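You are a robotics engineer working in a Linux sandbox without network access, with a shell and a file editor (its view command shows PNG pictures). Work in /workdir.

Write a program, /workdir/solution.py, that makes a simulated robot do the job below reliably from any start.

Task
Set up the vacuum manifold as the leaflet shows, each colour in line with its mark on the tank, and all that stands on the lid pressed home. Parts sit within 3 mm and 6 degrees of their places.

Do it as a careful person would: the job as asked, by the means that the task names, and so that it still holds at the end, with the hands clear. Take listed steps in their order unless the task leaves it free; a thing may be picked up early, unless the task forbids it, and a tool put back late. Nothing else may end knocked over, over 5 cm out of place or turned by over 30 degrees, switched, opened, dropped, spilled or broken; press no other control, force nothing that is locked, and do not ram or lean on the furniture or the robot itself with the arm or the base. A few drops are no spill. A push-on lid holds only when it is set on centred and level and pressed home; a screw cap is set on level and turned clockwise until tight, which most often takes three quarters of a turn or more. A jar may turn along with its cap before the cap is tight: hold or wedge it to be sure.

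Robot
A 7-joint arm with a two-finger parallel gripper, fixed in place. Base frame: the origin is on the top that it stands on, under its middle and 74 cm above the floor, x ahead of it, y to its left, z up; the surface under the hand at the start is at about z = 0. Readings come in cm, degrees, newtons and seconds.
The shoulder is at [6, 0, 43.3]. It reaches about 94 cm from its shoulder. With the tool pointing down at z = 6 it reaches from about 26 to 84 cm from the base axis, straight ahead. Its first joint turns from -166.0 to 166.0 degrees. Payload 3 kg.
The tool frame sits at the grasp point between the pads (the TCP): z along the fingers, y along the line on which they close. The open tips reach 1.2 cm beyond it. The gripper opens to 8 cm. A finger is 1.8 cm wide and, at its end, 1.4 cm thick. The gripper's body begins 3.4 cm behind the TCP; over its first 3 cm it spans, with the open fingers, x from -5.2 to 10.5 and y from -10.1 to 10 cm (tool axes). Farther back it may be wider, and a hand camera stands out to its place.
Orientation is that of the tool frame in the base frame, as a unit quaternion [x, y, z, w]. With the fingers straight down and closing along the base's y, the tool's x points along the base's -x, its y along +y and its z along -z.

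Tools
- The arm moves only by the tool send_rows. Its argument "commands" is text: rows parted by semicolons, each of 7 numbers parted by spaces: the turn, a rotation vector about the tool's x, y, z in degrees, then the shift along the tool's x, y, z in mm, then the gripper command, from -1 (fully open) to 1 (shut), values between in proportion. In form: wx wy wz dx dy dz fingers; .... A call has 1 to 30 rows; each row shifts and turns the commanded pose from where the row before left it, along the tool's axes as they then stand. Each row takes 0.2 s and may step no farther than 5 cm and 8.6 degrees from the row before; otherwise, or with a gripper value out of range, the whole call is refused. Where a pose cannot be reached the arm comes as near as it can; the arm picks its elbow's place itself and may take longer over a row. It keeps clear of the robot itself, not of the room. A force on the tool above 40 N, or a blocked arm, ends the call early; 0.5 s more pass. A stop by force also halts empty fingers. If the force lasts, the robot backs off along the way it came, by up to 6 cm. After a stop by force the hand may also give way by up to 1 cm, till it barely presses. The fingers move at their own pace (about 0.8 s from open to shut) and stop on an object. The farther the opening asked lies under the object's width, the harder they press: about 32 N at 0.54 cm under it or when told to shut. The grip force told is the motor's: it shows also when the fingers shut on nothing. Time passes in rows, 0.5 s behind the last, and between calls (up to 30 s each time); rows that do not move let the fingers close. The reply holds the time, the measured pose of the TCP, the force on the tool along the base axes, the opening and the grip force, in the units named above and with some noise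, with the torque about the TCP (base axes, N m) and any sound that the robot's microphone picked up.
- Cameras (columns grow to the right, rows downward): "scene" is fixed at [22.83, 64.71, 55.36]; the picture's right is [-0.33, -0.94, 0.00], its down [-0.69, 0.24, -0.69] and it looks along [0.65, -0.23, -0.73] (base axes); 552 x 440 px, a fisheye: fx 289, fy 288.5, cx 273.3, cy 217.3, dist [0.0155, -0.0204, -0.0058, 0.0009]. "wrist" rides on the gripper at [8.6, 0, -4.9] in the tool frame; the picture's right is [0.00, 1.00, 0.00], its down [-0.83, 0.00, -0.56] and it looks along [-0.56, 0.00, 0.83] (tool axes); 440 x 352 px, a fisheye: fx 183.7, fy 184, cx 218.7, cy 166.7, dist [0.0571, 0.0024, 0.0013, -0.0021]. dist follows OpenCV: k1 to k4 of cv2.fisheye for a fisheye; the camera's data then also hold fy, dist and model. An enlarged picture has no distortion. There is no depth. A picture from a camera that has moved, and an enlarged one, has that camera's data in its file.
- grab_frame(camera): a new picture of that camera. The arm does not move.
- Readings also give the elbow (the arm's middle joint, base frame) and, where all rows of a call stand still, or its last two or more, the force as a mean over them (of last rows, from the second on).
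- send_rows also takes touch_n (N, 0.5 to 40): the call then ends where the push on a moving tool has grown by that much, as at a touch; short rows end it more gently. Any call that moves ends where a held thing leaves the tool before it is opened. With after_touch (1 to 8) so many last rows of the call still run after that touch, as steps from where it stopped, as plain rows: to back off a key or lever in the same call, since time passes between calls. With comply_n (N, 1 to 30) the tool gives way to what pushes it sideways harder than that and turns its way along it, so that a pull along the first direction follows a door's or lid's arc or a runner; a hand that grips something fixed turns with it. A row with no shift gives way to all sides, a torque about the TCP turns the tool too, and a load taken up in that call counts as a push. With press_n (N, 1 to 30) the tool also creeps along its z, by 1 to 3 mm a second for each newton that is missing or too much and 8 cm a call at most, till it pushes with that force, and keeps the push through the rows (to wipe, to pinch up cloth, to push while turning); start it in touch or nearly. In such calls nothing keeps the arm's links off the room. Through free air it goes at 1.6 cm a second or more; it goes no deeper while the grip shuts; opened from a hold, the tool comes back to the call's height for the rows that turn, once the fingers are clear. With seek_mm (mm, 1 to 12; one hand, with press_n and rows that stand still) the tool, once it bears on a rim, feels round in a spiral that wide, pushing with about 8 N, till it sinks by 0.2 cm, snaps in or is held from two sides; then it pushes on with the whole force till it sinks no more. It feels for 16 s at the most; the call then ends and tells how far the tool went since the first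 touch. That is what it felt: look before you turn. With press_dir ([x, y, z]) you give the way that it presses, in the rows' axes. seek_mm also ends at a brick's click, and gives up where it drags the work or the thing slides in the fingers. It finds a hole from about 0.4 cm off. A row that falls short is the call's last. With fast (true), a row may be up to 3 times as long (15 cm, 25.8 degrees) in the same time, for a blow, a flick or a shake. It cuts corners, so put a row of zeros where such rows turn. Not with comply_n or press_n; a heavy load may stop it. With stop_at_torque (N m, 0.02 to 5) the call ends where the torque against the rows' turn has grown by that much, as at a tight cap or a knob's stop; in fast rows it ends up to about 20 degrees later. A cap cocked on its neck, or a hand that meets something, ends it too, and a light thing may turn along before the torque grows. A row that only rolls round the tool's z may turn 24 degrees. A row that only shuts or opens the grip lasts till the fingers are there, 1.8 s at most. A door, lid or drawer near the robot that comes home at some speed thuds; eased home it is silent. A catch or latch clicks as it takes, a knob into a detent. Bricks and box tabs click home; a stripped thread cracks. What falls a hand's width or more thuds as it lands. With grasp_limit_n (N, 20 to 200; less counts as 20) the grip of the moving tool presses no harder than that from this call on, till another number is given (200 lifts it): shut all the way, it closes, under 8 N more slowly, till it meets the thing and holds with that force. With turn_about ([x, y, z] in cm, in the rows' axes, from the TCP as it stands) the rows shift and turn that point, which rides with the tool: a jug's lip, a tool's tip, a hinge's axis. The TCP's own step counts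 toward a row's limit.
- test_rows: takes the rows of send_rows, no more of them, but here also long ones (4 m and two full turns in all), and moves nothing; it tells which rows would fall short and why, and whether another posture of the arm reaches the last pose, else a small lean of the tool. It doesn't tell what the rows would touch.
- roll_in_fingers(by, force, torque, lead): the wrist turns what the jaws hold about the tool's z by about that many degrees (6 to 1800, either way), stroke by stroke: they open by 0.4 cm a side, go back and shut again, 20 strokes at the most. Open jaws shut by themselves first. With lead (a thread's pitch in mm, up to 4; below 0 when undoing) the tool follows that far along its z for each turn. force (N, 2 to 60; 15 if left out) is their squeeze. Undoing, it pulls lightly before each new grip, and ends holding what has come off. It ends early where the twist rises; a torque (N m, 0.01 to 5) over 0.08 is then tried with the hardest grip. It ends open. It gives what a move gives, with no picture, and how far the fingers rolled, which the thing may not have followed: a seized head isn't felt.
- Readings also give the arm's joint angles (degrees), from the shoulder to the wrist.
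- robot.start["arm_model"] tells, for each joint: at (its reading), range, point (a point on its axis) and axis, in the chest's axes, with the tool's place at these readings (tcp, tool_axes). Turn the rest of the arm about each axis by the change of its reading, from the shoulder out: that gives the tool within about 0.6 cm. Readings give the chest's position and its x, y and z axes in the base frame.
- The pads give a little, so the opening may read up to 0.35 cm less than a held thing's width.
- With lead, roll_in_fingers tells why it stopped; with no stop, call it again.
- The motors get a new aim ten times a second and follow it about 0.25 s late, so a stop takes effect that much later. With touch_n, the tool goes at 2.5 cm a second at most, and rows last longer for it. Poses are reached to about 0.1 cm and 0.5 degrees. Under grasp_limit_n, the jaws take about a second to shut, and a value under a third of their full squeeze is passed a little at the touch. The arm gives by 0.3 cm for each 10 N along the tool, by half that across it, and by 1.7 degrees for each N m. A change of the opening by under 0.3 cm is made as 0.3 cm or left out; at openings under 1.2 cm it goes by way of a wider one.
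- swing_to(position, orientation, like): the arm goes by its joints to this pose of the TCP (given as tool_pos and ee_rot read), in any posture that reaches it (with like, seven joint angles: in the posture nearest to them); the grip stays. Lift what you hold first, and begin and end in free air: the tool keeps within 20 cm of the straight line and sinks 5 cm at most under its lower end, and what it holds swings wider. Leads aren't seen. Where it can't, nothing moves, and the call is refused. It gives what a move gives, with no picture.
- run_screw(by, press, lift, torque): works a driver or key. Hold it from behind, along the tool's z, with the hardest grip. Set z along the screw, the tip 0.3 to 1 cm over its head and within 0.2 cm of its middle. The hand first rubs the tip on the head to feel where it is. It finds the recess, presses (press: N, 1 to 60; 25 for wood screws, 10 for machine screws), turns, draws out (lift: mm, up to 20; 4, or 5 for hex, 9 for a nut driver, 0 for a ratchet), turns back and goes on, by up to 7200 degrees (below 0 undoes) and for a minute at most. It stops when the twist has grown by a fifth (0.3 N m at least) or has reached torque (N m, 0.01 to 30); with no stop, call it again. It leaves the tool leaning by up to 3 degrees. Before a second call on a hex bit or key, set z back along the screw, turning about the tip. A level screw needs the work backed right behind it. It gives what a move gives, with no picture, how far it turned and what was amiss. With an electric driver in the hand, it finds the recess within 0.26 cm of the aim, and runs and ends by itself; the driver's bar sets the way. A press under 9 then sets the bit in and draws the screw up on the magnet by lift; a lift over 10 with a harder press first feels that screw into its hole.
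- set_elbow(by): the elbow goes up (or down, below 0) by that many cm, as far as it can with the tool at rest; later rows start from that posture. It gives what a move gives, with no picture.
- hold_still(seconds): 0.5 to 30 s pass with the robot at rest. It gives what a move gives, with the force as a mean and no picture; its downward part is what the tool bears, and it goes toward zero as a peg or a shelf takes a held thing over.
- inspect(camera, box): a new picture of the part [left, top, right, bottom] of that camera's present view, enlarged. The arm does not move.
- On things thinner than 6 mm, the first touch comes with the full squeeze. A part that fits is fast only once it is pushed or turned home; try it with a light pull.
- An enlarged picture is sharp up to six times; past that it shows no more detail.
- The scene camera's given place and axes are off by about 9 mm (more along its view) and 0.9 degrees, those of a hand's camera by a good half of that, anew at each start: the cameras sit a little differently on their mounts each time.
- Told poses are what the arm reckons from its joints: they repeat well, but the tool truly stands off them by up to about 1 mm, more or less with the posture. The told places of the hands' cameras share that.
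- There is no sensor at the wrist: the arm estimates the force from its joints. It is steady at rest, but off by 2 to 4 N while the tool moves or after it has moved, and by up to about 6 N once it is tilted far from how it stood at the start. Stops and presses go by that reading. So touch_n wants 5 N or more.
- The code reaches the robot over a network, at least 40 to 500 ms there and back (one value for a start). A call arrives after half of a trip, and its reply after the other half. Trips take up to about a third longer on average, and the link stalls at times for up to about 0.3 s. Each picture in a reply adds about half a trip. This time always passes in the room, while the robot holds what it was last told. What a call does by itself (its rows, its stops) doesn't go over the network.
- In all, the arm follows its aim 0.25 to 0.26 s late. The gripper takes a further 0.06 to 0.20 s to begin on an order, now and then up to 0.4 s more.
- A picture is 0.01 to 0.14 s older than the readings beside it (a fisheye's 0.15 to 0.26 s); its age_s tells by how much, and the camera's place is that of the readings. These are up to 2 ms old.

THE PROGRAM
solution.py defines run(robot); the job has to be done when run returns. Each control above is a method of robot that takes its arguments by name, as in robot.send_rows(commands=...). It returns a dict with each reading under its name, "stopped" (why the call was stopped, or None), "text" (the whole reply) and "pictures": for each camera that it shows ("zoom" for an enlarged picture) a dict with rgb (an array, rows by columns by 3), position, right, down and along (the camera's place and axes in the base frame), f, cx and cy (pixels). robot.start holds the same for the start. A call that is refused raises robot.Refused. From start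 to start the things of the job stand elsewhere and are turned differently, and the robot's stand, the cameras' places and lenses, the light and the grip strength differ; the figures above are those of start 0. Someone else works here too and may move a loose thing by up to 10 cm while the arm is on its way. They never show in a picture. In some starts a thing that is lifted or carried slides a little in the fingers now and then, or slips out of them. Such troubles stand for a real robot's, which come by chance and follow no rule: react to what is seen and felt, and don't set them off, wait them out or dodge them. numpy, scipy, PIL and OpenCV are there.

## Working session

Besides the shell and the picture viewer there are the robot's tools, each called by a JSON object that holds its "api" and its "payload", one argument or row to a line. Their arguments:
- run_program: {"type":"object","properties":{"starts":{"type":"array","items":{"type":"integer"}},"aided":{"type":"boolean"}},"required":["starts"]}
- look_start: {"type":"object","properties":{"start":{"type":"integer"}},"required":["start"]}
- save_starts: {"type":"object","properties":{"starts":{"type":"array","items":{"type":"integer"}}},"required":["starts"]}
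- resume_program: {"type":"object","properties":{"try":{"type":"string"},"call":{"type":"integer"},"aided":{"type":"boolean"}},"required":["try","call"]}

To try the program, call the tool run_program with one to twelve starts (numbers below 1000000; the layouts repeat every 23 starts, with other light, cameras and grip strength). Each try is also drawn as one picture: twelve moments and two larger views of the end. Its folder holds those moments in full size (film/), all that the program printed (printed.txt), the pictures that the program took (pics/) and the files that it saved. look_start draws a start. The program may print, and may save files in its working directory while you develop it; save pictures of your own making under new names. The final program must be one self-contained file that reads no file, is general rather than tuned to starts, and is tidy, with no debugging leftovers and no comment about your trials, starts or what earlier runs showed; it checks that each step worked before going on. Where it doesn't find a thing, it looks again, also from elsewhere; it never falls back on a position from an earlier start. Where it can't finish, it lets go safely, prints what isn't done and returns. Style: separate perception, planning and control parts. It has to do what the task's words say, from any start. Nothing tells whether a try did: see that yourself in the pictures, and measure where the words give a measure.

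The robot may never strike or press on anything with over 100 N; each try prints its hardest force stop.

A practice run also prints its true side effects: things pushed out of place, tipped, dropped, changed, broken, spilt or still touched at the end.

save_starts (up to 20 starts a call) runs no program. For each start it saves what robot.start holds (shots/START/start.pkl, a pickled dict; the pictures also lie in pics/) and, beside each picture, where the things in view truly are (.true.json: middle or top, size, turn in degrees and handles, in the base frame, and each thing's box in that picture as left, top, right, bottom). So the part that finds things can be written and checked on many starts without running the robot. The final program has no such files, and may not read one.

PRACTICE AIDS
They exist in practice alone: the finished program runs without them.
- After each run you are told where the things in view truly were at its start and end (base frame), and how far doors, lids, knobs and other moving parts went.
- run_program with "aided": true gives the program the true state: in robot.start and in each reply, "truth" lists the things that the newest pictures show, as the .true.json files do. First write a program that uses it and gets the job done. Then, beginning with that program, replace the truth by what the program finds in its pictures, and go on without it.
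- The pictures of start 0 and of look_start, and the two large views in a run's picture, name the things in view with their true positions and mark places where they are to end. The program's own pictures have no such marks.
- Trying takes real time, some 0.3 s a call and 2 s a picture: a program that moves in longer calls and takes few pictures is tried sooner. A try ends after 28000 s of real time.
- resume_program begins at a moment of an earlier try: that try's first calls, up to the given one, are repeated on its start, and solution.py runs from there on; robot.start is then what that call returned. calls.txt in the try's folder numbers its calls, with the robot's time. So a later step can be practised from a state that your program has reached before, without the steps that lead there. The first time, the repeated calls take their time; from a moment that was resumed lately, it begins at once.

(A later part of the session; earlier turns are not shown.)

```bash
cd /workdir; cat src/c_percept.py src/d_plan.py
```

```text
# ======================================================================================
# Perception
# ======================================================================================

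class Picture:
    """One picture of the hand camera, with the camera's told pose and its lens.

    The riders are the blocks of the hand, and of what it held, when it was taken.
    """

    def __init__(self, data, riders=()):
        self.data, self.riders = data, list(riders)
        self.image = cv2.GaussianBlur(data["rgb"].astype(np.float32), (0, 0), 0.8)
        self.told = shift(*data["position"])
        axes = np.array([data["right"], data["down"], data["along"]]).T
        self.told[:3, :3] = Rotation.from_matrix(axes).as_matrix()

    def project(self, points):
        """The pixels of points given in the camera's frame."""
        lens = self.data
        if "dist" in lens:
            radius = np.hypot(points[:, 0], points[:, 1]) + 1e-9
            angle = np.minimum(np.arctan2(radius, points[:, 2]), 1.5)
            scale = angle * np.polyval([*lens["dist"][::-1], 1], angle ** 2) / radius
        else:
            scale = 1 / np.maximum(points[:, 2], 1e-3)
        focal = [lens["f"], lens.get("fy", lens["f"])]
        return points[:, :2] * scale[:, None] * focal + [lens["cx"], lens["cy"]]

    def shows(self, pixels, border=4):
        rows, columns = self.image.shape[:2]
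        inside = ((pixels > border) & (pixels < [columns - border - 1, rows - border - 1])).all(1)
        if "dist" in self.data:
            off_centre = np.linalg.norm(pixels - [self.data["cx"], self.data["cy"]], axis=1)
            inside &= off_centre < 1.15 * self.data["f"]
        return inside

    def sample(self, pixels):
        """The colours at an array of pixels that has two leading axes."""
        return cv2.remap(self.image, pixels.astype(np.float32), None, cv2.INTER_LINEAR,
                         borderMode=cv2.BORDER_REPLICATE)


def unhidden(points, eye, blocks):
    free = np.ones(len(points), bool)
    for block in blocks:
        if not block.clear:
            free &= ~block.hides(points, eye)
    return free


# strength: the contrast of each edge, in units of the least that counts as an edge.
Edges = namedtuple("Edges", "points pixels normals strength")


def find_edges(picture, outline, blocks, in_camera, reach):
    """Looks for each visible sample's edge within so many pixels of where it should be."""
    eye = invert(in_camera)[:3, 3]
    samples = outline.seen_from(eye)
    pixels = picture.project(apply(in_camera, samples.points))
    visible = picture.shows(pixels) & unhidden(samples.points, eye, blocks)
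    if not visible.any():
        return Edges(np.zeros((0, 3)), np.zeros((0, 2)), np.zeros((0, 2)), np.zeros(0))
    points, tangents, outward, tones = (column[visible] for column in samples)
    pixels = pixels[visible]
    along = picture.project(apply(in_camera, points + 0.02 * tangents)) - pixels
    along /= np.linalg.norm(along, axis=1, keepdims=True) + 1e-12
    normals = along[:, ::-1] * [1, -1]
    out = picture.project(apply(in_camera, points + 0.02 * outward)) - pixels
    normals *= np.sign((normals * out).sum(1, keepdims=True))

    offsets = np.arange(-reach - 1.5, reach + 1.6, 0.5)
    across = pixels[:, None] + offsets[:, None] * normals[:, None]
    colours = sum(picture.sample(across + k * along[:, None]) for k in (-1.5, 0, 1.5)) / 3
    change = colours[:, :-2] - colours[:, 2:]
    fall = np.where(tones.any(1, keepdims=True), (change * tones[:, None]).sum(2),
                    0.6 * np.linalg.norm(change, axis=2))
    before, middle, after = fall[:, :-2], fall[:, 1:-1], fall[:, 2:]
    peaks = np.where((middle >= before) & (middle > after), middle, 0)
    best = (peaks * np.exp(-0.5 * (offsets[2:-2] / reach) ** 2)).argmax(1)
    pick = np.arange(len(points)), best
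    curve = np.minimum(before[pick] - 2 * middle[pick] + after[pick], -1e-6)
    offset = offsets[2:-2][best] + np.clip(0.25 * (before[pick] - after[pick]) / curve, -.25, .25)
    floor = 1.0 + 0.012 * colours.mean((1, 2))
    return Edges(points, pixels + offset[:, None] * normals, normals, peaks[pick] / floor)


Sight = namedtuple("Sight", "picture outline blocks in_camera")
Fit = namedtuple("Fit", "values support count")


def fit_edges(sights, spread, reaches):
    """Finds the values for which the outlines lie on the pictures' edges.

    Each sight's in_camera(values) is its thing's pose in the camera's frame; spread says
    how far from zero each value may be. The support is the share of the visible edges that
    agree, counted apart for the thing's x and y, whichever is the less.
    """
    spread = np.r_[spread, 0.5]
    values = np.zeros(len(spread))

    def misses(values, edges):
        return np.concatenate([
            ((sight.picture.project(apply(sight.in_camera(values), seen.points)) - seen.pixels)
             * seen.normals).sum(1) for sight, seen in zip(sights, edges)]) + values[-1]

    for reach in reaches:
        edges = [find_edges(*sight[:3], sight.in_camera(values), reach) for sight in sights]
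        found = np.concatenate([seen.strength > 1 for seen in edges])
        if found.sum() < 8:
            return Fit(values[:-1], 0.0, 0)
        miss = misses(values, edges)
        slopes = np.array([misses(values + 1e-3 * unit, edges) - miss
                           for unit in np.eye(len(values))]).T / 1e-3
        step = np.zeros(len(values))
        for scale in np.geomspace(reach, max(0.5, reach / 6), 10):
            weights = found / (1 + ((miss + slopes @ step) / scale) ** 2) / (2 * scale) ** 2
            normal = slopes.T @ (weights[:, None] * slopes) + np.diag(spread ** -2.0)
            step = -np.linalg.solve(normal, slopes.T @ (weights * miss) + values / spread ** 2)
        values = values + step
    tolerance = np.concatenate([np.full(len(seen.points), 0.9 + sight.picture.data["f"] / 700)
                                for sight, seen in zip(sights, edges)])
    agree = found & (np.abs(miss + slopes @ step) < tolerance)
    pull = slopes[:, :2] ** 2 * np.concatenate([
        (apply(sight.in_camera(values), seen.points) ** 2).sum(1, keepdims=True)
        / sight.picture.data["f"] ** 2 for sight, seen in zip(sights, edges)])
    support = (pull[agree].sum(0) / (pull.sum(0) + 0.04 * pull.sum() + 1e-9)).min()
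    return Fit(values[:-1], support, int(agree.sum()))


def search_plane(picture, camera, outline, height, centre, radius, count):
    """The likeliest upright poses of a flat outline in a level plane, best first."""
    cell = 0.4
    margin = int(13 / cell)
    size = 2 * int(radius / cell) + 1
    line = (np.arange(size + 2 * margin) - size // 2 - margin) * cell
    grid = np.stack(np.meshgrid(centre[0] + line, centre[1] + line, [height]), -1).reshape(-1, 3)
    in_camera = apply(invert(camera), grid)
    pixels = picture.project(in_camera)
    shown = (picture.shows(pixels) & (in_camera[:, 2] > 0)).reshape(len(line), len(line))
    plane = picture.sample(pixels.reshape(len(line), len(line), 2))
    floor = 0.2 * cv2.blur(plane.mean(2), (3, 3)) + 6
    ways = np.arange(16) * np.pi / 8
    samples = outline.seen_from(np.array([0, 0, 1e3]))
    tones, tone_of = np.unique(samples.tones, axis=0, return_inverse=True)
    replies = []
    for tone in tones:
        channel = plane @ tone.astype(np.float32)
        dx, dy = (cv2.Sobel(channel, -1, *order, scale=-0.25) for order in ((1, 0), (0, 1)))
        gain = shown / (np.hypot(dx, dy) + floor)
        replies.append([cv2.dilate(((dx * np.cos(way) + dy * np.sin(way)) * gain).astype("f"),
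                                   cv2.getStructuringElement(cv2.MORPH_CROSS, (3, 3)))
                        for way in ways])
    yaws = np.arange(0, 360, 3.0)
    best, best_yaw = np.full((size, size), -1, "f"), np.zeros((size, size))
    for yaw in yaws:
        cells = np.rint(apply(shift(yaw=yaw), samples.points)[:, :2] / cell).astype(int) + margin
        outward = np.arctan2(samples.outward[:, 1], samples.outward[:, 0]) + np.radians(yaw)
        score = np.zeros((size, size), "f")
        for (x, y), way, tone in zip(cells, np.rint(outward * 8 / np.pi) % 16, tone_of.ravel()):
            score += replies[tone][int(way)][y:y + size, x:x + size]
        best_yaw[score > best] = yaw
        np.maximum(best, score, out=best)
    places = []
    for _ in range(count):
        row, column = np.unravel_index(best.argmax(), best.shape)
        places.append((centre[0] + line[column + margin], centre[1] + line[row + margin],
                       best_yaw[row, column]))
        cv2.circle(best, (int(column), int(row)), int(2.5 / cell), -1, -1)
    return places


def colour_shares(picture, camera, points):
    """For each of the kit's colours, the share of the points that show it."""
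    pixels = picture.project(apply(invert(camera), points))
    hue, saturation, value = cv2.cvtColor(picture.sample(pixels[None]), cv2.COLOR_RGB2HSV)[0].T
    vivid = picture.shows(pixels) & (saturation > 0.5) & (value > 20)
    return {colour: np.mean(vivid & (np.abs(wrapped(hue - middle)) < width))
            for (colour, middle), width in zip(HUES.items(), (20, 16, 45, 35))}


class Eye:
    """The hand camera: takes pictures and fits the models to them."""

    def __init__(self, robot, arm, bench):
        self.robot, self.arm, self.bench = robot, arm, bench
        self.lens = Picture(robot.start["pictures"]["wrist"])
        self.in_hand = invert(arm.pose) @ self.lens.told
        self.mount = np.eye(4)

    def camera(self, picture):
        return picture.told @ self.mount

    def hand_blocks(self):
        return [block.placed(self.arm.pose)
                for block in HAND_BODY[:1] + finger_blocks(self.arm.opening)]

    def _picture(self, reply, name):
        self.arm.listen(reply)
        load = [block for thing in self.bench.held() for block in thing.blocks()]
        return Picture(reply["pictures"][name], self.hand_blocks() + load)

    def _aim_at(self, hand, points):
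        """The pixels of points with the hand at a pose, and the nearest that can be enlarged."""
        pixels = self.lens.project(apply(invert(hand @ self.in_hand @ self.mount), points))
        centre = np.array([self.lens.data["cx"], self.lens.data["cy"]])
        return pixels, np.clip(pixels, centre - [180, 152], centre + [180, 105])

    def would_show(self, hand, points):
        """The share of the points that a picture would show past the hand and its load."""
        pixels, inside = self._aim_at(hand, points)
        blocks = self.hand_blocks() + [block for held in self.bench.held() for block in held.blocks()]
        blocks = [block.placed(hand @ invert(self.arm.pose)) for block in blocks]
        return np.mean((pixels == inside).all(1)
                       & unhidden(points, (hand @ self.in_hand)[:3, 3], blocks))

    def wide(self):
        return self._picture(self.robot.grab_frame(camera="wrist"), "wrist")

    def zoom(self, points):
        """An enlarged picture that takes in the points, as far as the lens allows."""
        pixels = self._aim_at(self.arm.pose, points)[1]
        box = [int(side) for side in (*(pixels.min(0) - 8), *(pixels.max(0) + 9))]
        return self._picture(self.robot.inspect(camera="wrist", box=box), "zoom")

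    def zoom_at(self, point, radius):
        return self.zoom(Block(shift(*point), [radius, radius, 1.0]).corners())

    def fit(self, pictures, outline, pose, blocks, spread, reach, pivot=None):
        """The pose near the given one that suits the pictures, and how well it does.

        The spread is given along and about the axes of the pivot, the reach in cm.
        """
        def sight(picture):
            to_camera = invert(self.camera(picture)) @ pivot
            hiding = [block.placed(invert(pose)) for block in blocks + picture.riders]
            return Sight(picture, outline, hiding, lambda values: to_camera @ nudge(values) @ rest)

        pivot = pose if pivot is None else pivot
        rest = invert(pivot) @ pose
        distance = np.linalg.norm((self.camera(pictures[-1]) - pivot)[:3, 3])
        first = max(3.0, reach * pictures[-1].data["f"] / distance)
        reaches = [first, *np.geomspace(first, 2.5, 2 + int(np.log2(first / 2.5) * 1.5)), 2.5]
        fit = fit_edges([sight(picture) for picture in pictures], spread, reaches)
        return pivot @ nudge(fit.values) @ rest, fit

    def sweep(self, picture, outline, poses, blocks, reach):
        """Of many poses, the one at which the most edges show within a reach, given in cm."""
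        def score(pose):
            hiding = [block.placed(invert(pose)) for block in blocks]
            edges = find_edges(picture, outline, hiding, invert(camera) @ pose, pixels)
            return (edges.strength / (edges.strength + 10)).sum() / (len(edges.points) + 8)

        camera = self.camera(picture)
        distance = np.linalg.norm(camera[:3, 3] - apply(poses[0], outline.rows[:, 0].mean(0)))
        pixels = max(1.5, round(reach * picture.data["f"] / distance))
        return max(poses, key=score)

    def search(self, picture, outline, level, base, blocks, centre, radius, count=4):
        """Poses of a thing that stands at the base height, anywhere round the centre."""
        results = []
        for x, y, yaw in search_plane(picture, self.camera(picture), outline, base + level,
                                      centre, radius, count):
            results.append(self.fit([picture], outline, shift(x, y, base, yaw), blocks,
                                    [2, 2, 0.3, 0.02, 0.02, 5], 0.6))
        return sorted(results, key=lambda result: -result[1].support)

    def calibrate(self, pictures, tank):
        """Works out how the camera sits on its mount from pictures of the tank's rim."""
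        def sight(picture):
            blocks = self.bench.blocks([tank]) + picture.riders
            return Sight(picture, tank.outline, [block.placed(invert(pose)) for block in blocks],
                         lambda values: invert(picture.told @ mount @ nudge(values[3:9]))
                         @ pose @ shift(values[0], values[1], 0, values[2]))

        pose, mount = at_height(tank.pose, 0), self.mount
        fit = fit_edges([sight(picture) for picture in pictures],
                        [1, 1, 2, .6, .6, .6, .8, .8, .8], [16, 16, 12, 8, 6, 4, 3, 2.5, 2.5])
        if fit.support < 0.7:
            return False
        self.mount = mount @ nudge(fit.values[3:9])
        tank.put(pose @ shift(fit.values[0], fit.values[1], 0, fit.values[2]))
        return True


# ======================================================================================
# Planning
# ======================================================================================

HIGHWAY = 27.0
EASY_RADII = (40.0, 64.0)
CARRIER_REACH = 80.5
OPENING_TO_TAKE, OPENING_TO_LEAVE = 1.2, 0.55


def joints_for(hand):
    """The joint angles for a pose with the elbow straight above the reach, or None."""
    twists = np.radians(np.arange(JOINT_RANGES[6, 0], JOINT_RANGES[6, 1], 1.0))
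    fingers = hand[:3, 2]
    offsets = np.outer(np.sin(twists), hand[:3, 1]) - np.outer(np.cos(twists), hand[:3, 0])
    x, y, z = (hand[:3, 3] - HAND_LENGTH * fingers - WRIST_OFFSET * offsets
               - [*SHOULDER, SHOULDER_HEIGHT]).T
    upper, lower = np.hypot(ARM_LENGTHS, ELBOW_OFFSET)
    kinks = np.arctan2(ELBOW_OFFSET, ARM_LENGTHS)
    bend = np.arccos(np.clip((x * x + y * y + z * z - upper ** 2 - lower ** 2)
                             / (2 * upper * lower), -1, 1))
    azimuth, elbow = np.arctan2(y, x), bend + kinks.sum()
    shoulder = (np.arctan2(np.hypot(x, y), z) - kinks[0]
                - np.arctan2(lower * np.sin(bend), upper + lower * np.cos(bend)))
    pitch = shoulder + elbow
    forearm = np.c_[np.sin(pitch) * np.cos(azimuth), np.sin(pitch) * np.sin(azimuth), np.cos(pitch)]
    across, hinge = np.c_[-np.sin(azimuth), np.cos(azimuth), 0 * x], np.cross(offsets, fingers)
    roll = np.arctan2((np.cross(across, hinge) * forearm).sum(1), (across * hinge).sum(1))
    wrist = np.arctan2((forearm * offsets).sum(1), forearm @ fingers)
    joints = np.degrees(np.c_[azimuth, shoulder, 0 * x, elbow, roll, wrist, twists])
    square = np.diff(np.sign((forearm * hinge).sum(1)), append=np.nan)
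    joints = joints[(np.abs(square) > 0)
                    & ((joints > JOINT_RANGES[:, 0]) & (joints < JOINT_RANGES[:, 1])).all(1)]
    return joints[np.abs(joints[:, 4]).argmin()] if len(joints) else None


def reachable(hand):
    return joints_for(hand) is not None


def hand_skin(opening, load=()):
    """Points on the surface of the hand and of its load's blocks, in the tool frame."""
    return np.concatenate([block.skin(1.0) for block in HAND_BODY]
                          + [block.skin(0.4) for block in finger_blocks(opening)]
                          + [block.skin(0.7) for block in load])


def clearance(points, obstacles):
    """The least distance of the points from the obstacles and the table, up to 2 cm."""
    points = np.asfortranarray(points)
    low, high = points.min(0), points.max(0)
    least = min(2.0, low[2])
    for block in obstacles:
        centre = block.pose[:3, 3]
        if np.linalg.norm(centre - np.clip(centre, low, high)) < np.linalg.norm(block.half) + least:
            least = min(least, block.distance(points).min())
    return least


def route(start, goal):
    """Poses from a high pose to where the arm has room to turn, and from there to the goal."""
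    stops = [to_polar(pose) for pose in (start, start, goal, goal)]
    if np.abs(stops[0] - stops[3])[[1, 3, 4]].max() < 15:
        stops[1:3] = [stops[0]] * 2
    else:
        for stop in stops[1:3]:
            stop[0] = np.clip(stop[0], *EASY_RADII)
    legs = []
    for first, second in itertools.pairwise(stops):
        count = int(np.ceil(np.linalg.norm((second - first) / [4, 3.5, 4, 8, 8]) - 0.01))
        legs.append([from_polar(*stop) for stop in np.linspace(first, second, count + 1)[1:]])
    return legs[0], (legs[1] + legs[2])[:-1] + [goal]


def straightened(poses):
    """The poses without those that lie on the straight way between their neighbours."""
    kept = poses[:1]
    for pose, after in itertools.pairwise(poses[1:]):
        part, whole = step_between(kept[-1], pose), step_between(kept[-1], after)
        share = np.clip(part @ whole / (whole @ whole + 1e-12), 0, 1)
        if np.linalg.norm(part - share * whole) > 0.01:
            kept.append(pose)
    return kept + poses[-1:]


def overhang(points):
    """How far the points reach in under the plate of the robot's stand."""
    x, y, z = apply(invert(STAND_PLATE.pose), points).T
    depth = np.minimum(STAND_PLATE.half[0] - np.abs(x), STAND_PLATE.half[1] - np.abs(y)) + 0.7
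    return depth[z < 0].max(initial=0.0)


def way_up(hand, skin, obstacles, first_rise):
    """Poses up to the highway, sidestepping what hangs over the hand or what it holds."""
    start = raised(hand, first_rise)
    if not reachable(start):
        return None
    frontier = [(0, 0, (0, 0, 0, 0), [start], clearance(apply(start, skin), obstacles))]
    seen = set()
    moves = [(0, 0, 1, 0), (1, 0, 0, 0), (0, 1, 0, 0), (0, -1, 0, 0), (0, 0, 0, 1),
             (0, 0, 0, -1), (-1, 0, 0, 0)]
    radius, azimuth, z, twist, lean = to_polar(start)
    rest = invert(from_polar(radius, azimuth, z, twist, lean)) @ start
    while frontier and len(seen) < 400:
        _, sidesteps, cell, poses, room = heapq.heappop(frontier)
        if cell in seen:
            continue
        seen.add(cell)
        if any(cell):
            outward, sideways, up, turn = cell
            pose = from_polar(radius + 1.5 * outward, azimuth + 86 * sideways / radius,
                              min(z + 2 * up, HIGHWAY), twist + 8 * turn, lean) @ rest
            needed, room = min(0.7, room - 0.05), clearance(apply(pose, skin), obstacles)
            if room < max(needed, 0.1) or not reachable(pose):
                continue
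            poses = poses + [pose]
        if poses[-1][2, 3] > HIGHWAY - 0.01:
            return poses
        to_go = 2 * overhang(apply(poses[-1], skin)) + 1e-6 * len(seen)
        for move in moves:
            after, cost = tuple(np.add(cell, move)), sidesteps + 1 - move[2]
            heapq.heappush(frontier, (cost + to_go - 1.5 * after[2], cost, after, poses, room))
    return None


def awkwardness(hand, heading, skin, obstacles):
    """The cost of a hand pose: askew, twisted or cramped. It is infinite where it can't be."""
    joints = joints_for(hand)
    room = 0 if joints is None else clearance(apply(hand, skin), obstacles)
    if room < 0.1:
        return np.inf
    folded = max(0.0, joints[3] - 162) + max(0.0, -10 - joints[5])
    return (0.05 * abs(wrapped(2 * heading)) + 0.02 * abs(joints[6]) + 0.05 * abs(joints[4])
            + folded + 60 * max(0.0, 0.7 - room))


# hand: the tool's pose in the thing's frame; way_in: from the highway down to the grasp;
# way_out: from the grasp up to the highway.
Grasp = namedtuple("Grasp", "hand way_in way_out")


class Planner:
    """Chooses grasps, and ways to and from them, that the arm reaches and that are free."""

    def __init__(self, bench):
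        self.bench = bench

    def way_out(self, hand, opening):
        """Poses from wherever the hand is up to the highway, with what it holds."""
        load = [block for thing in self.bench.held() for block in thing.blocks(thing.seat)]
        return (way_up(hand, hand_skin(opening, load), self.bench.blocks(), 1.0)
                or [at_height(hand, HIGHWAY)])

    def placing(self, thing, in_thing, target, keyed):
        """What it costs to bring a thing held so to the target, and the target's best turn."""
        skin = hand_skin(thing.kind.width + OPENING_TO_LEAVE)
        obstacles = self.bench.blocks(self.bench.family(thing))
        options = []
        for heading in ([heading_of(in_thing)] if keyed else range(0, 360, 15)):
            turned = target @ shift(yaw=heading - heading_of(in_thing))
            hand = turned @ in_thing
            if reachable(at_height(hand, HIGHWAY)):
                options.append((awkwardness(hand, heading, skin, obstacles), turned))
        return min(options, key=lambda option: option[0], default=(np.inf, None))

    @staticmethod
    def keyings(kind):
        """A thing that can be turned on its seat may, if need be, be set down askew."""
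        return (True, False) if kind in POINTERS else (kind.keyed,)

    def place(self, thing, target):
        """The target, turned so that the hand can bring the thing that it holds to it."""
        for keyed in self.keyings(thing.kind):
            cost, turned = self.placing(thing, invert(thing.seat), target, keyed)
            if cost < np.inf:
                return turned
        raise Stuck(f"the {thing.name} cannot be brought to its place")

    def holds(self, thing, target, keyed):
        """The tool's poses in the thing's frame that suit its place and the target, best first."""
        kind, skin = thing.kind, hand_skin(thing.kind.width + OPENING_TO_TAKE)
        others = self.bench.blocks(self.bench.family(thing))
        options = []
        for lean in range(-40, 29, 4):
            to_place = None
            for heading in range(0, 360, 180 if kind is CARRIER else 15):
                in_thing = hand_pose([0, 0, kind.grip + abs(lean) * kind.lean_rise], heading, lean)
                cost = abs(lean) + awkwardness(thing.pose @ in_thing, heading, skin, others)
                if cost < np.inf and (keyed or to_place is None):
                    to_place = self.placing(thing, in_thing, target, keyed)[0]
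                if cost < np.inf and to_place < np.inf:
                    options.append((cost + to_place, in_thing))
        return [in_thing for _, in_thing in sorted(options, key=lambda option: option[0])]

    def grasp(self, thing, target):
        """The most upright grasp that takes the thing from its place and to the target."""
        kind, others = thing.kind, self.bench.blocks(self.bench.family(thing))
        for keyed in self.keyings(kind):
            for in_thing in self.holds(thing, target, keyed)[:40]:
                hand = thing.pose @ in_thing
                way_in = way_up(hand, hand_skin(kind.width + OPENING_TO_TAKE),
                                others + thing.blocks(), kind.height - kind.grip + 2)
                way_out = way_in and way_up(
                    hand, hand_skin(kind.width, thing.blocks(invert(in_thing))), others,
                    thing.depth() + 0.8)
                if way_out:
                    return Grasp(in_thing, way_in[::-1] + [hand], way_out)
        raise Stuck(f"there is no free way to the {thing.name}")

    def haul(self, carrier):
        """Poses to grip a far carrier by its near end, and to leave it within easy reach."""
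        others, skin = self.bench.blocks([carrier]), hand_skin(8.0)
        body = np.concatenate([block.skin(1.0) for block in carrier.own_blocks])
        outward = shift(yaw=to_polar(carrier.pose)[1])
        moves = sorted(itertools.product(range(-2, -15, -1), range(-9, 10, 3), [0]),
                       key=np.linalg.norm)
        grips = [hand_pose([x, 0, CARRIER_TOP], heading, lean) for lean, x, heading
                 in itertools.product((0, -14, 14, -28, 28), (-9, 9, -6, 6), (0, 180))]
        for move in moves:
            moved = shift(*apply(outward, move)) @ carrier.pose
            if to_polar(moved)[0] > CARRIER_REACH or clearance(
                    apply(raised(moved, 2), body), others) < 1.0:
                continue
            for hands in ([carrier.pose @ grip, moved @ grip] for grip in grips):
                if all(awkwardness(hand, 0, skin, others) < 15
                       and reachable(at_height(hand, HIGHWAY)) for hand in hands):
                    return hands
        raise Stuck("the carrier is out of reach")

    def upright(self, thing, height, opening, turn=0.0):
        """The hand on a seated thing's axis, in its frame, with room to turn by an angle."""
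        def cost(heading):
            return sum(awkwardness(thing.pose @ hand_pose([0, 0, height], end), end + askew,
                                   skin, others) for end in (heading, heading + turn))

        skin, askew = hand_skin(opening), yaw_of(thing.seat)
        others = self.bench.blocks(self.bench.family(thing))
        heading = min(np.arange(0, 360, 15) - turn / 2 - askew, key=cost)
        if cost(heading) == np.inf:
            raise Stuck(f"the hand has no room over the {thing.name}")
        return hand_pose([0, 0, height], heading)


def overhead(point, heading, back=0.0):
    """A pose on the highway, turned to about that heading, its camera so far behind a point."""
    for turn in sorted(range(-180, 180, 20), key=abs):
        pose = hand_pose([*point[:2], HIGHWAY], heading + turn) @ shift(x=back - CAMERA_OFFSET)
        if reachable(pose):
            return pose
    raise Trouble("the camera cannot be brought over the place")
```

```bash
cd /workdir; cat src/e_control.py; sed -n 1,230p src/f_job.py
```

```text
# ======================================================================================
# Control
# ======================================================================================

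class Arm:
    """Moves the tool and the fingers, and keeps their latest readings."""

    def __init__(self, robot):
        self.robot = robot
        self.fingers = -1.0
        self.gripped = None
        self.snaps = 0
        self._note(robot.start)
        self.aim = self.pose

    def _note(self, reply):
        self.pose = shift(*reply["tool_pos"])
        self.pose[:3, :3] = Rotation.from_quat(reply["ee_rot"]).as_matrix()
        self.opening, self.joints = reply["opening"], reply["joint angles"]
        self.listen(reply)

    def listen(self, reply):
        """Counts the push fits that snap home, less those that pop out again."""
        for line in reply["text"].splitlines():
            if line.startswith("heard"):
                self.snaps += line.count("snap") - line.count("pop")

    def _send(self, steps, **options):
        """Runs steps of the tool; tells why they were stopped, if they were."""
        stopped = None
        for first in range(0, len(steps), 30):
            rows = [[*step[3:], *(10 * step[:3]), self.fingers] for step in steps[first:first + 30]]
            reply = self.robot.send_rows(
                commands=";".join(" ".join(f"{x:.4f}" for x in row) for row in rows), **options)
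            self._note(reply)
            stopped = reply["stopped"]
            if stopped:
                break
        if stopped or not steps[-1].any():
            self.aim = self.pose
        self._check_grip()
        return stopped

    def _check_grip(self):
        if self.gripped and self.opening < self.gripped - 0.45:
            self.gripped = None
            raise Dropped("it slipped out of the fingers")

    def follow(self, poses, stride=4.5, touch=None, rest=0, ease_in=False):
        """Goes through the poses, then rests for some rows. False if it touched on the way."""
        chain = [self.aim]
        for last, pose in itertools.pairwise(straightened([self.aim, *poses])):
            whole = step_between(last, pose)
            count = int(np.ceil(max(np.linalg.norm(whole[:3]) / stride,
                                    np.linalg.norm(whole[3:]) / 8.3, 1e-3)))
            shares = np.arange(1, count + 1) / count
            if ease_in and len(chain) == 1:
                shares = np.r_[0.15 / count, 0.45 / count, shares]
            chain += [last @ nudge(whole * share) for share in shares]
        steps, last = [step_between(*pair) for pair in itertools.pairwise(chain)], chain[-1]
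        self.aim = last
        stopped = self._send(steps + [np.zeros(6)] * rest, **({"touch_n": touch} if touch else {}))
        if stopped and not touch:
            raise Trouble(f"the arm was stopped: {stopped}")
        if not stopped and np.linalg.norm((last - self.pose)[:3, 3]) > 0.7:
            self.aim = self.pose
            raise Trouble("the arm fell short of its aim")
        return not stopped

    def travel(self, way, goals):
        """Goes up the way, high over the bench to the first goal, and on through the others."""
        to_room, onward = route(way[-1] if way else self.aim, goals[0])
        if way or to_room:
            self.follow(way + to_room)
        if abs(self.joints[2]) > 15:
            self.square_up()
        self.follow([*onward, *goals[1:]], rest=4)

    def square_up(self):
        """Brings the elbow back over the reach while the tool stays where it is."""
        joints = joints_for(self.aim)
        if joints is not None:
            self._note(self.robot.swing_to(
                position=self.aim[:3, 3].tolist(), like=joints.tolist(),
                orientation=Rotation.from_matrix(self.aim[:3, :3]).as_quat().tolist()))
            self._check_grip()

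    def set_fingers(self, opening):
        """Has the fingers go to an opening during the next move."""
        self.gripped = None
        self.fingers = float(np.clip(1 - opening / 4, -1, 1))

    def open_to(self, opening):
        self.set_fingers(opening)
        self._send([np.zeros(6)])

    def grip(self, width):
        """Shuts the fingers; True if they hold something of that width."""
        self.open_to(0)
        if -0.4 < self.opening - width < 0.25:
            self.gripped = self.opening
        return self.gripped is not None

    def press(self, force, rows=8, **options):
        """Pushes straight down; the aim slants inward because the arm yields outward."""
        way = shift(yaw=to_polar(self.aim)[1])[:3, :3] @ [-0.22, 0, -1]
        self._send([np.zeros(6)] * rows, press_n=force,
                   press_dir=(way @ self.aim[:3, :3]).tolist(), **options)

    def press_home(self, snaps):
        """Presses ever harder till so many snaps have been counted, then eases off."""
        for force in (20, 26, 30):
            self.press(force, 6)
            if self.snaps >= snaps:
                break
        self.press(2, 5)


class Pilot:
    """Takes the hand from place to place by way of the highway."""

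    def __init__(self, arm, planner):
        self.arm, self.planner = arm, planner

    def go_to(self, *goals):
        """Goes up from wherever the hand is, over to a high pose, and on through others."""
        low = self.arm.aim[2, 3] < HIGHWAY - 1
        self.arm.travel(self.planner.way_out(self.arm.aim, self.arm.opening) if low else [], goals)


# ======================================================================================
# Looking round: where to put the camera, and what its pictures say of the bench
# ======================================================================================

class Lookout:
    """Finds the things on the bench and keeps their places up to date."""

    def __init__(self, pilot, eye, bench):
        self.pilot, self.arm, self.eye, self.bench = pilot, pilot.arm, eye, bench

    def overviews(self, near):
        """Wide pictures from high up: first from over a place, then from elsewhere."""
        radius, azimuth = to_polar(near)[:2]
        for reach, turn in ((np.clip(radius, 46, 66), 0), (52, 25), (52, -25), (52, 60),
                            (52, -60), (52, 110), (52, -110)):
            if abs(azimuth + turn) < 120:
                self.pilot.go_to(from_polar(reach, azimuth + turn, 40, 0, -20))
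                yield self.eye.wide()

    def candidates(self, thing, near, base=0.0):
        """Places where a flat thing seems to stand, each with an enlarged picture of it."""
        family = self.bench.family(thing.root())
        for picture in self.overviews(near):
            hiding = self.bench.blocks(family)
            for pose, fit in self.eye.search(picture, thing.outline, thing.level, base, hiding,
                                             self.arm.pose[:2, 3], 48, 6):
                taken = [other.pose for other in self.bench.things
                         if other.holder is None and other.pose is not None and other not in family]
                if fit.support < 0.3 or any(np.linalg.norm((pose - other)[:2, 3]) < 7
                                            for other in taken):
                    continue
                closer = self.eye.zoom(thing.corners(pose))
                pose, fit = self.eye.fit([closer], thing.outline, pose, hiding + thing.blocks(pose),
                                         [2, 2, 0.3, 0.02, 0.02, 5], 0.6)
                if fit.support > 0.55:
                    yield pose, closer
        raise Stuck(f"the {thing.name} is nowhere to be seen")

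    def survey(self):
        bench = self.bench
        self.arm.follow([at_height(self.arm.aim, 40)])
        for pose, _ in self.candidates(bench.tank, self.arm.aim):
            bench.tank.put(at_height(pose, 0))
            if self.study_tank():
                break
        for thing in (bench.lid, bench.carrier):
            thing.put(at_height(next(self.candidates(thing, bench.tank.pose))[0], 0))
        plans = dict(TRAY_PLANS)
        for pose, closer in self.candidates(make_tray(), bench.tank.pose):
            self.read_tray(at_height(pose, 0), closer, plans)
            if not plans:
                break

    def study_tank(self):
        """Calibrates the camera on the tank's rim and reads which way round its marks run."""
        tank, pictures = self.bench.tank, []
        azimuth = to_polar(tank.pose)[1]
        lengthwise = azimuth + wrapped(2 * (yaw_of(tank.pose) - azimuth)) / 2
        for turn, back in ((0, 0), (-70, 5), (70, 5)):
            hand = hand_pose([*tank.pose[:2, 3], HIGHWAY], lengthwise + turn) @ shift(x=back)
            if reachable(hand):
                self.pilot.go_to(hand)
                pictures.append(self.eye.zoom(tank.corners()))
        if not self.eye.calibrate(pictures, tank):
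            return False
        patch = np.array([[x, -4.0, MARK_HEIGHT + z] for x in (-0.6, 0, 0.6) for z in (-0.2, 0.2)])
        for pose, picture in itertools.product((tank.pose, tank.pose @ shift(yaw=180)), pictures):
            camera = self.eye.camera(picture)
            if (invert(pose) @ camera)[1, 3] < -8 and all(
                    colour_shares(picture, camera, apply(pose @ shift(x), patch))[colour] > 0.4
                    for colour, x in STATIONS.items()):
                tank.put(pose)
                return True
        return False

    def read_colours(self, picture, kind, poses):
        """The colours of four parts that stand at the poses, and how plainly they show."""
        camera, shares = self.eye.camera(picture), []
        for pose in poses:
            x, y, _ = apply(invert(pose), camera[:3, 3])
            x, y = np.array([x, y]) * kind.width / 2 / np.hypot(x, y)
            band = [[x, y, z] for z in np.linspace(*COLOURED_BANDS[kind], 8)]
            shares.append(colour_shares(picture, camera, apply(pose, band)))
        totals = sorted((sum(share[colour] for share, colour in zip(shares, order)), order)
                        for order in itertools.permutations(HUES))
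        return totals[-1][1], totals[-1][0] - totals[-2][0]

    def read_tray(self, pose, picture, plans):
        """Tells by its parts which tray this is and which way round, and notes them."""
        for name, turned in itertools.product(plans, (pose, pose @ shift(yaw=180))):
            tray, parts, plainness = make_tray(), [], []
            tray.name = name
            tray.put(turned)
            for kind, seats in plans[name].items():
                colours = [None] * len(seats)
                if kind in COLOURED_BANDS:
                    colours, plain = self.read_colours(picture, kind, [turned @ s for s in seats])
                    plainness.append(plain)
                for seat, colour in zip(seats, colours):
                    parts.append(make_part(kind, colour))
                    parts[-1].holder, parts[-1].seat = tray, seat
            if min(plainness) < 0.5:
                continue
            self.bench.things += [tray, *parts]
            turned, fit = self.eye.fit([picture], self.bench.outline(tray), turned,
                                       self.bench.blocks(), [0.3, 0.3, 0.08, 0.01, 0.01, 1], 0.2)
            if fit.support > 0.55:
                tray.put(turned)
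                del plans[name]
                return
            del self.bench.things[-1 - len(parts):]

    def find_again(self, thing):
        """Searches for something that has been moved, along with all that it bears."""
        bench, root = self.bench, thing.root()
        mark = bench.lid if bench.lid.holder is root else root
        before = mark.pose
        pose, _ = next(self.candidates(mark, before, before[2, 3]))
        if mark.kind is None and abs(wrapped(yaw_of(pose) - yaw_of(before))) > 90:
            pose = pose @ shift(yaw=180)
        mark.seen_at(at_height(pose, before[2, 3]))

    def locate(self, thing, pictures, reach):
        """Notes where a large thing stands now; tells how far from where it was thought to be."""
        root = thing.root()
        root.put(at_height(root.pose, 0))
        spread = [1, 1, 0.08 if len(pictures) == 1 else 0.02, 0.01, 0.01, 3]
        pose, fit = self.eye.fit(pictures, self.bench.outline(thing), thing.pose,
                                 self.bench.blocks(), spread, reach)
        if fit.support < 0.42 or fit.count < 30:
            if len(pictures) == 1:
                raise Lost(thing)
            return self.locate(thing, pictures[1:], 2 * reach)
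        moved = np.abs(thing.corners(pose) - thing.corners()).max()
        thing.seen_at(pose)
        return moved

    def locate_held(self, thing, loosely=False):
        """Notes how far a thing has slid down between the fingers.

        A large thing shows enough edges to tell its tilt as well; a small one is let tilt
        only if it is to be fitted loosely.
        """
        turns = range(-30, 31) if thing.kind is LID else [0]
        poses = [raised(thing.pose, -by) @ shift(yaw=turn)
                 for by in np.arange(-0.14, 1.7, 0.07) for turn in turns]
        picture = self.eye.zoom(np.r_[thing.corners(), thing.corners(raised(thing.pose, -1.7))])
        pose = self.eye.sweep(picture, thing.outline.rims(), poses,
                              self.bench.blocks() + self.eye.hand_blocks(), 0.06)
        if np.abs(thing.corners(pose) - thing.corners()).max() > 0.25:
            thing.put(pose, self.arm)
            picture = self.eye.zoom(thing.corners())
        if loosely or thing.kind in (CARRIER, LID):
            pose, fit = self.eye.fit([picture], thing.outline, thing.pose, self.bench.blocks(),
                                     [0.05, 0.03, 0.2, 0.3, 1, 1], 0.35, self.arm.pose)
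            if fit.support > 0.4:
                thing.put(pose, self.arm)

    def beside_tank(self, hand):
        """Two poses, high and lower, from which the hand's load hides little of the tank."""
        def merit(option):
            (x, turn), views = option
            shown = [self.eye.would_show(view, rim) * reachable(view) for view in views]
            return min(shown) - 0.01 * abs(x) - 0.004 * abs(turn)

        tank = self.bench.tank
        rim, options = apply(tank.pose, tank.outline.rows[:, 0]), {}
        for x, turn in itertools.product((0, -8, 8), range(-75, 76, 15)):
            aside = tank.pose @ shift(x, -16, 0, turn) @ invert(tank.pose)
            options[x, turn] = [at_height(aside @ hand, z) for z in (HIGHWAY, 21)]
        return max(options.items(), key=merit)[1]

    def stands_right(self, thing, picture):
        """Whether the picture shows a thing on its seat, all the way down and level."""
        rise, lean = (0.15, 1.2) if thing.kind is LID else (0.5, 5.0)
        pose, fit = self.eye.fit([picture], thing.outline, thing.pose, self.bench.blocks(),
                                 [0.25, 0.25, 0.3, 1.5, 1.5, 2], 0.5)
        off = step_between(thing.pose, pose)
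        return (fit.support > 0.3 and np.hypot(*off[:2]) < 0.7 and off[2] < rise
                and np.hypot(*off[3:5]) < lean)

    def is_seated(self, thing):
        """Looks at a thing that has just been set down, and again from the front if in doubt."""
        if self.stands_right(thing, self.eye.zoom(thing.corners())):
            return True
        self.pilot.go_to(overhead(thing.pose[:3, 3], yaw_of(self.bench.tank.pose) + 90, 7))
        return self.stands_right(thing, self.eye.zoom(thing.corners()))

    def read_turn(self, thing):
        """Notes from above which way the lever or the needle of a part on the lid points."""
        lid, pointer = self.bench.lid, POINTERS[thing.kind]
        self.pilot.go_to(overhead(thing.pose[:3, 3] - 2.5 * lid.pose[:3, 1],
                                  heading_of(self.arm.aim)))
        self.locate(lid, [self.eye.zoom_at(thing.pose[:3, 3], 6)], 0.7)
        picture = self.eye.zoom(thing.corners())
        around = Outline().join(self.bench.outline(lid), invert(thing.seat))
        pose, _ = self.eye.fit([picture], around, thing.pose, self.bench.blocks(),
                               [0.2, 0.2, 0.05, 0.01, 0.01, 0.01], 0.15)
        body = thing.blocks(pose)[:1]
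        turned = [pose @ shift(yaw=turn) for turn in range(0, 360, 2)]
        pose = self.eye.sweep(picture, pointer, turned, body, 0.04)
        pose, fit = self.eye.fit([picture], pointer, pose, body,
                                 [0.04, 0.04, 0.03, 0.01, 0.01, 3], 0.06)
        if fit.support < 0.4:
            raise Trouble(f"it does not show which way the {thing.name} points")
        thing.seat = thing.seat @ shift(yaw=yaw_of(invert(thing.pose) @ pose))


# ======================================================================================
# The job
# ======================================================================================

Step = namedtuple("Step", "thing holder seat")


def leaflet_steps(bench):
    """What goes where, in the leaflet's order."""
    tank, carrier, lid = bench.tank, bench.carrier, bench.lid
    steps = [Step(carrier, tank, shift(z=TANK_FLOOR))]
    steps += [Step(*bench.parts(VIAL, colour), carrier, shift(x, 0, CARRIER_FLOOR))
              for colour, x in STATIONS.items()]
    steps.append(Step(lid, tank, shift(z=TANK_RIM - LID.entry)))
    steps.append(Step(*bench.parts(GAUGE), lid, shift(z=SOCKET_TOP - GAUGE.entry)))
    steps += [Step(stopper, lid, shift(x, 0, PORT_TOP - STOPPER.entry))
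              for stopper, x in zip(bench.parts(STOPPER), END_PORTS)]
    steps += [Step(*bench.parts(TAP, colour), lid, shift(x, 0, PORT_TOP - TAP.entry))
              for colour, x in STATIONS.items()]
    steps += [Step(*bench.parts(CARTRIDGE, colour), *bench.parts(TAP, colour),
                   shift(z=TAP.height - CARTRIDGE.entry)) for colour in STATIONS]
    return steps
```

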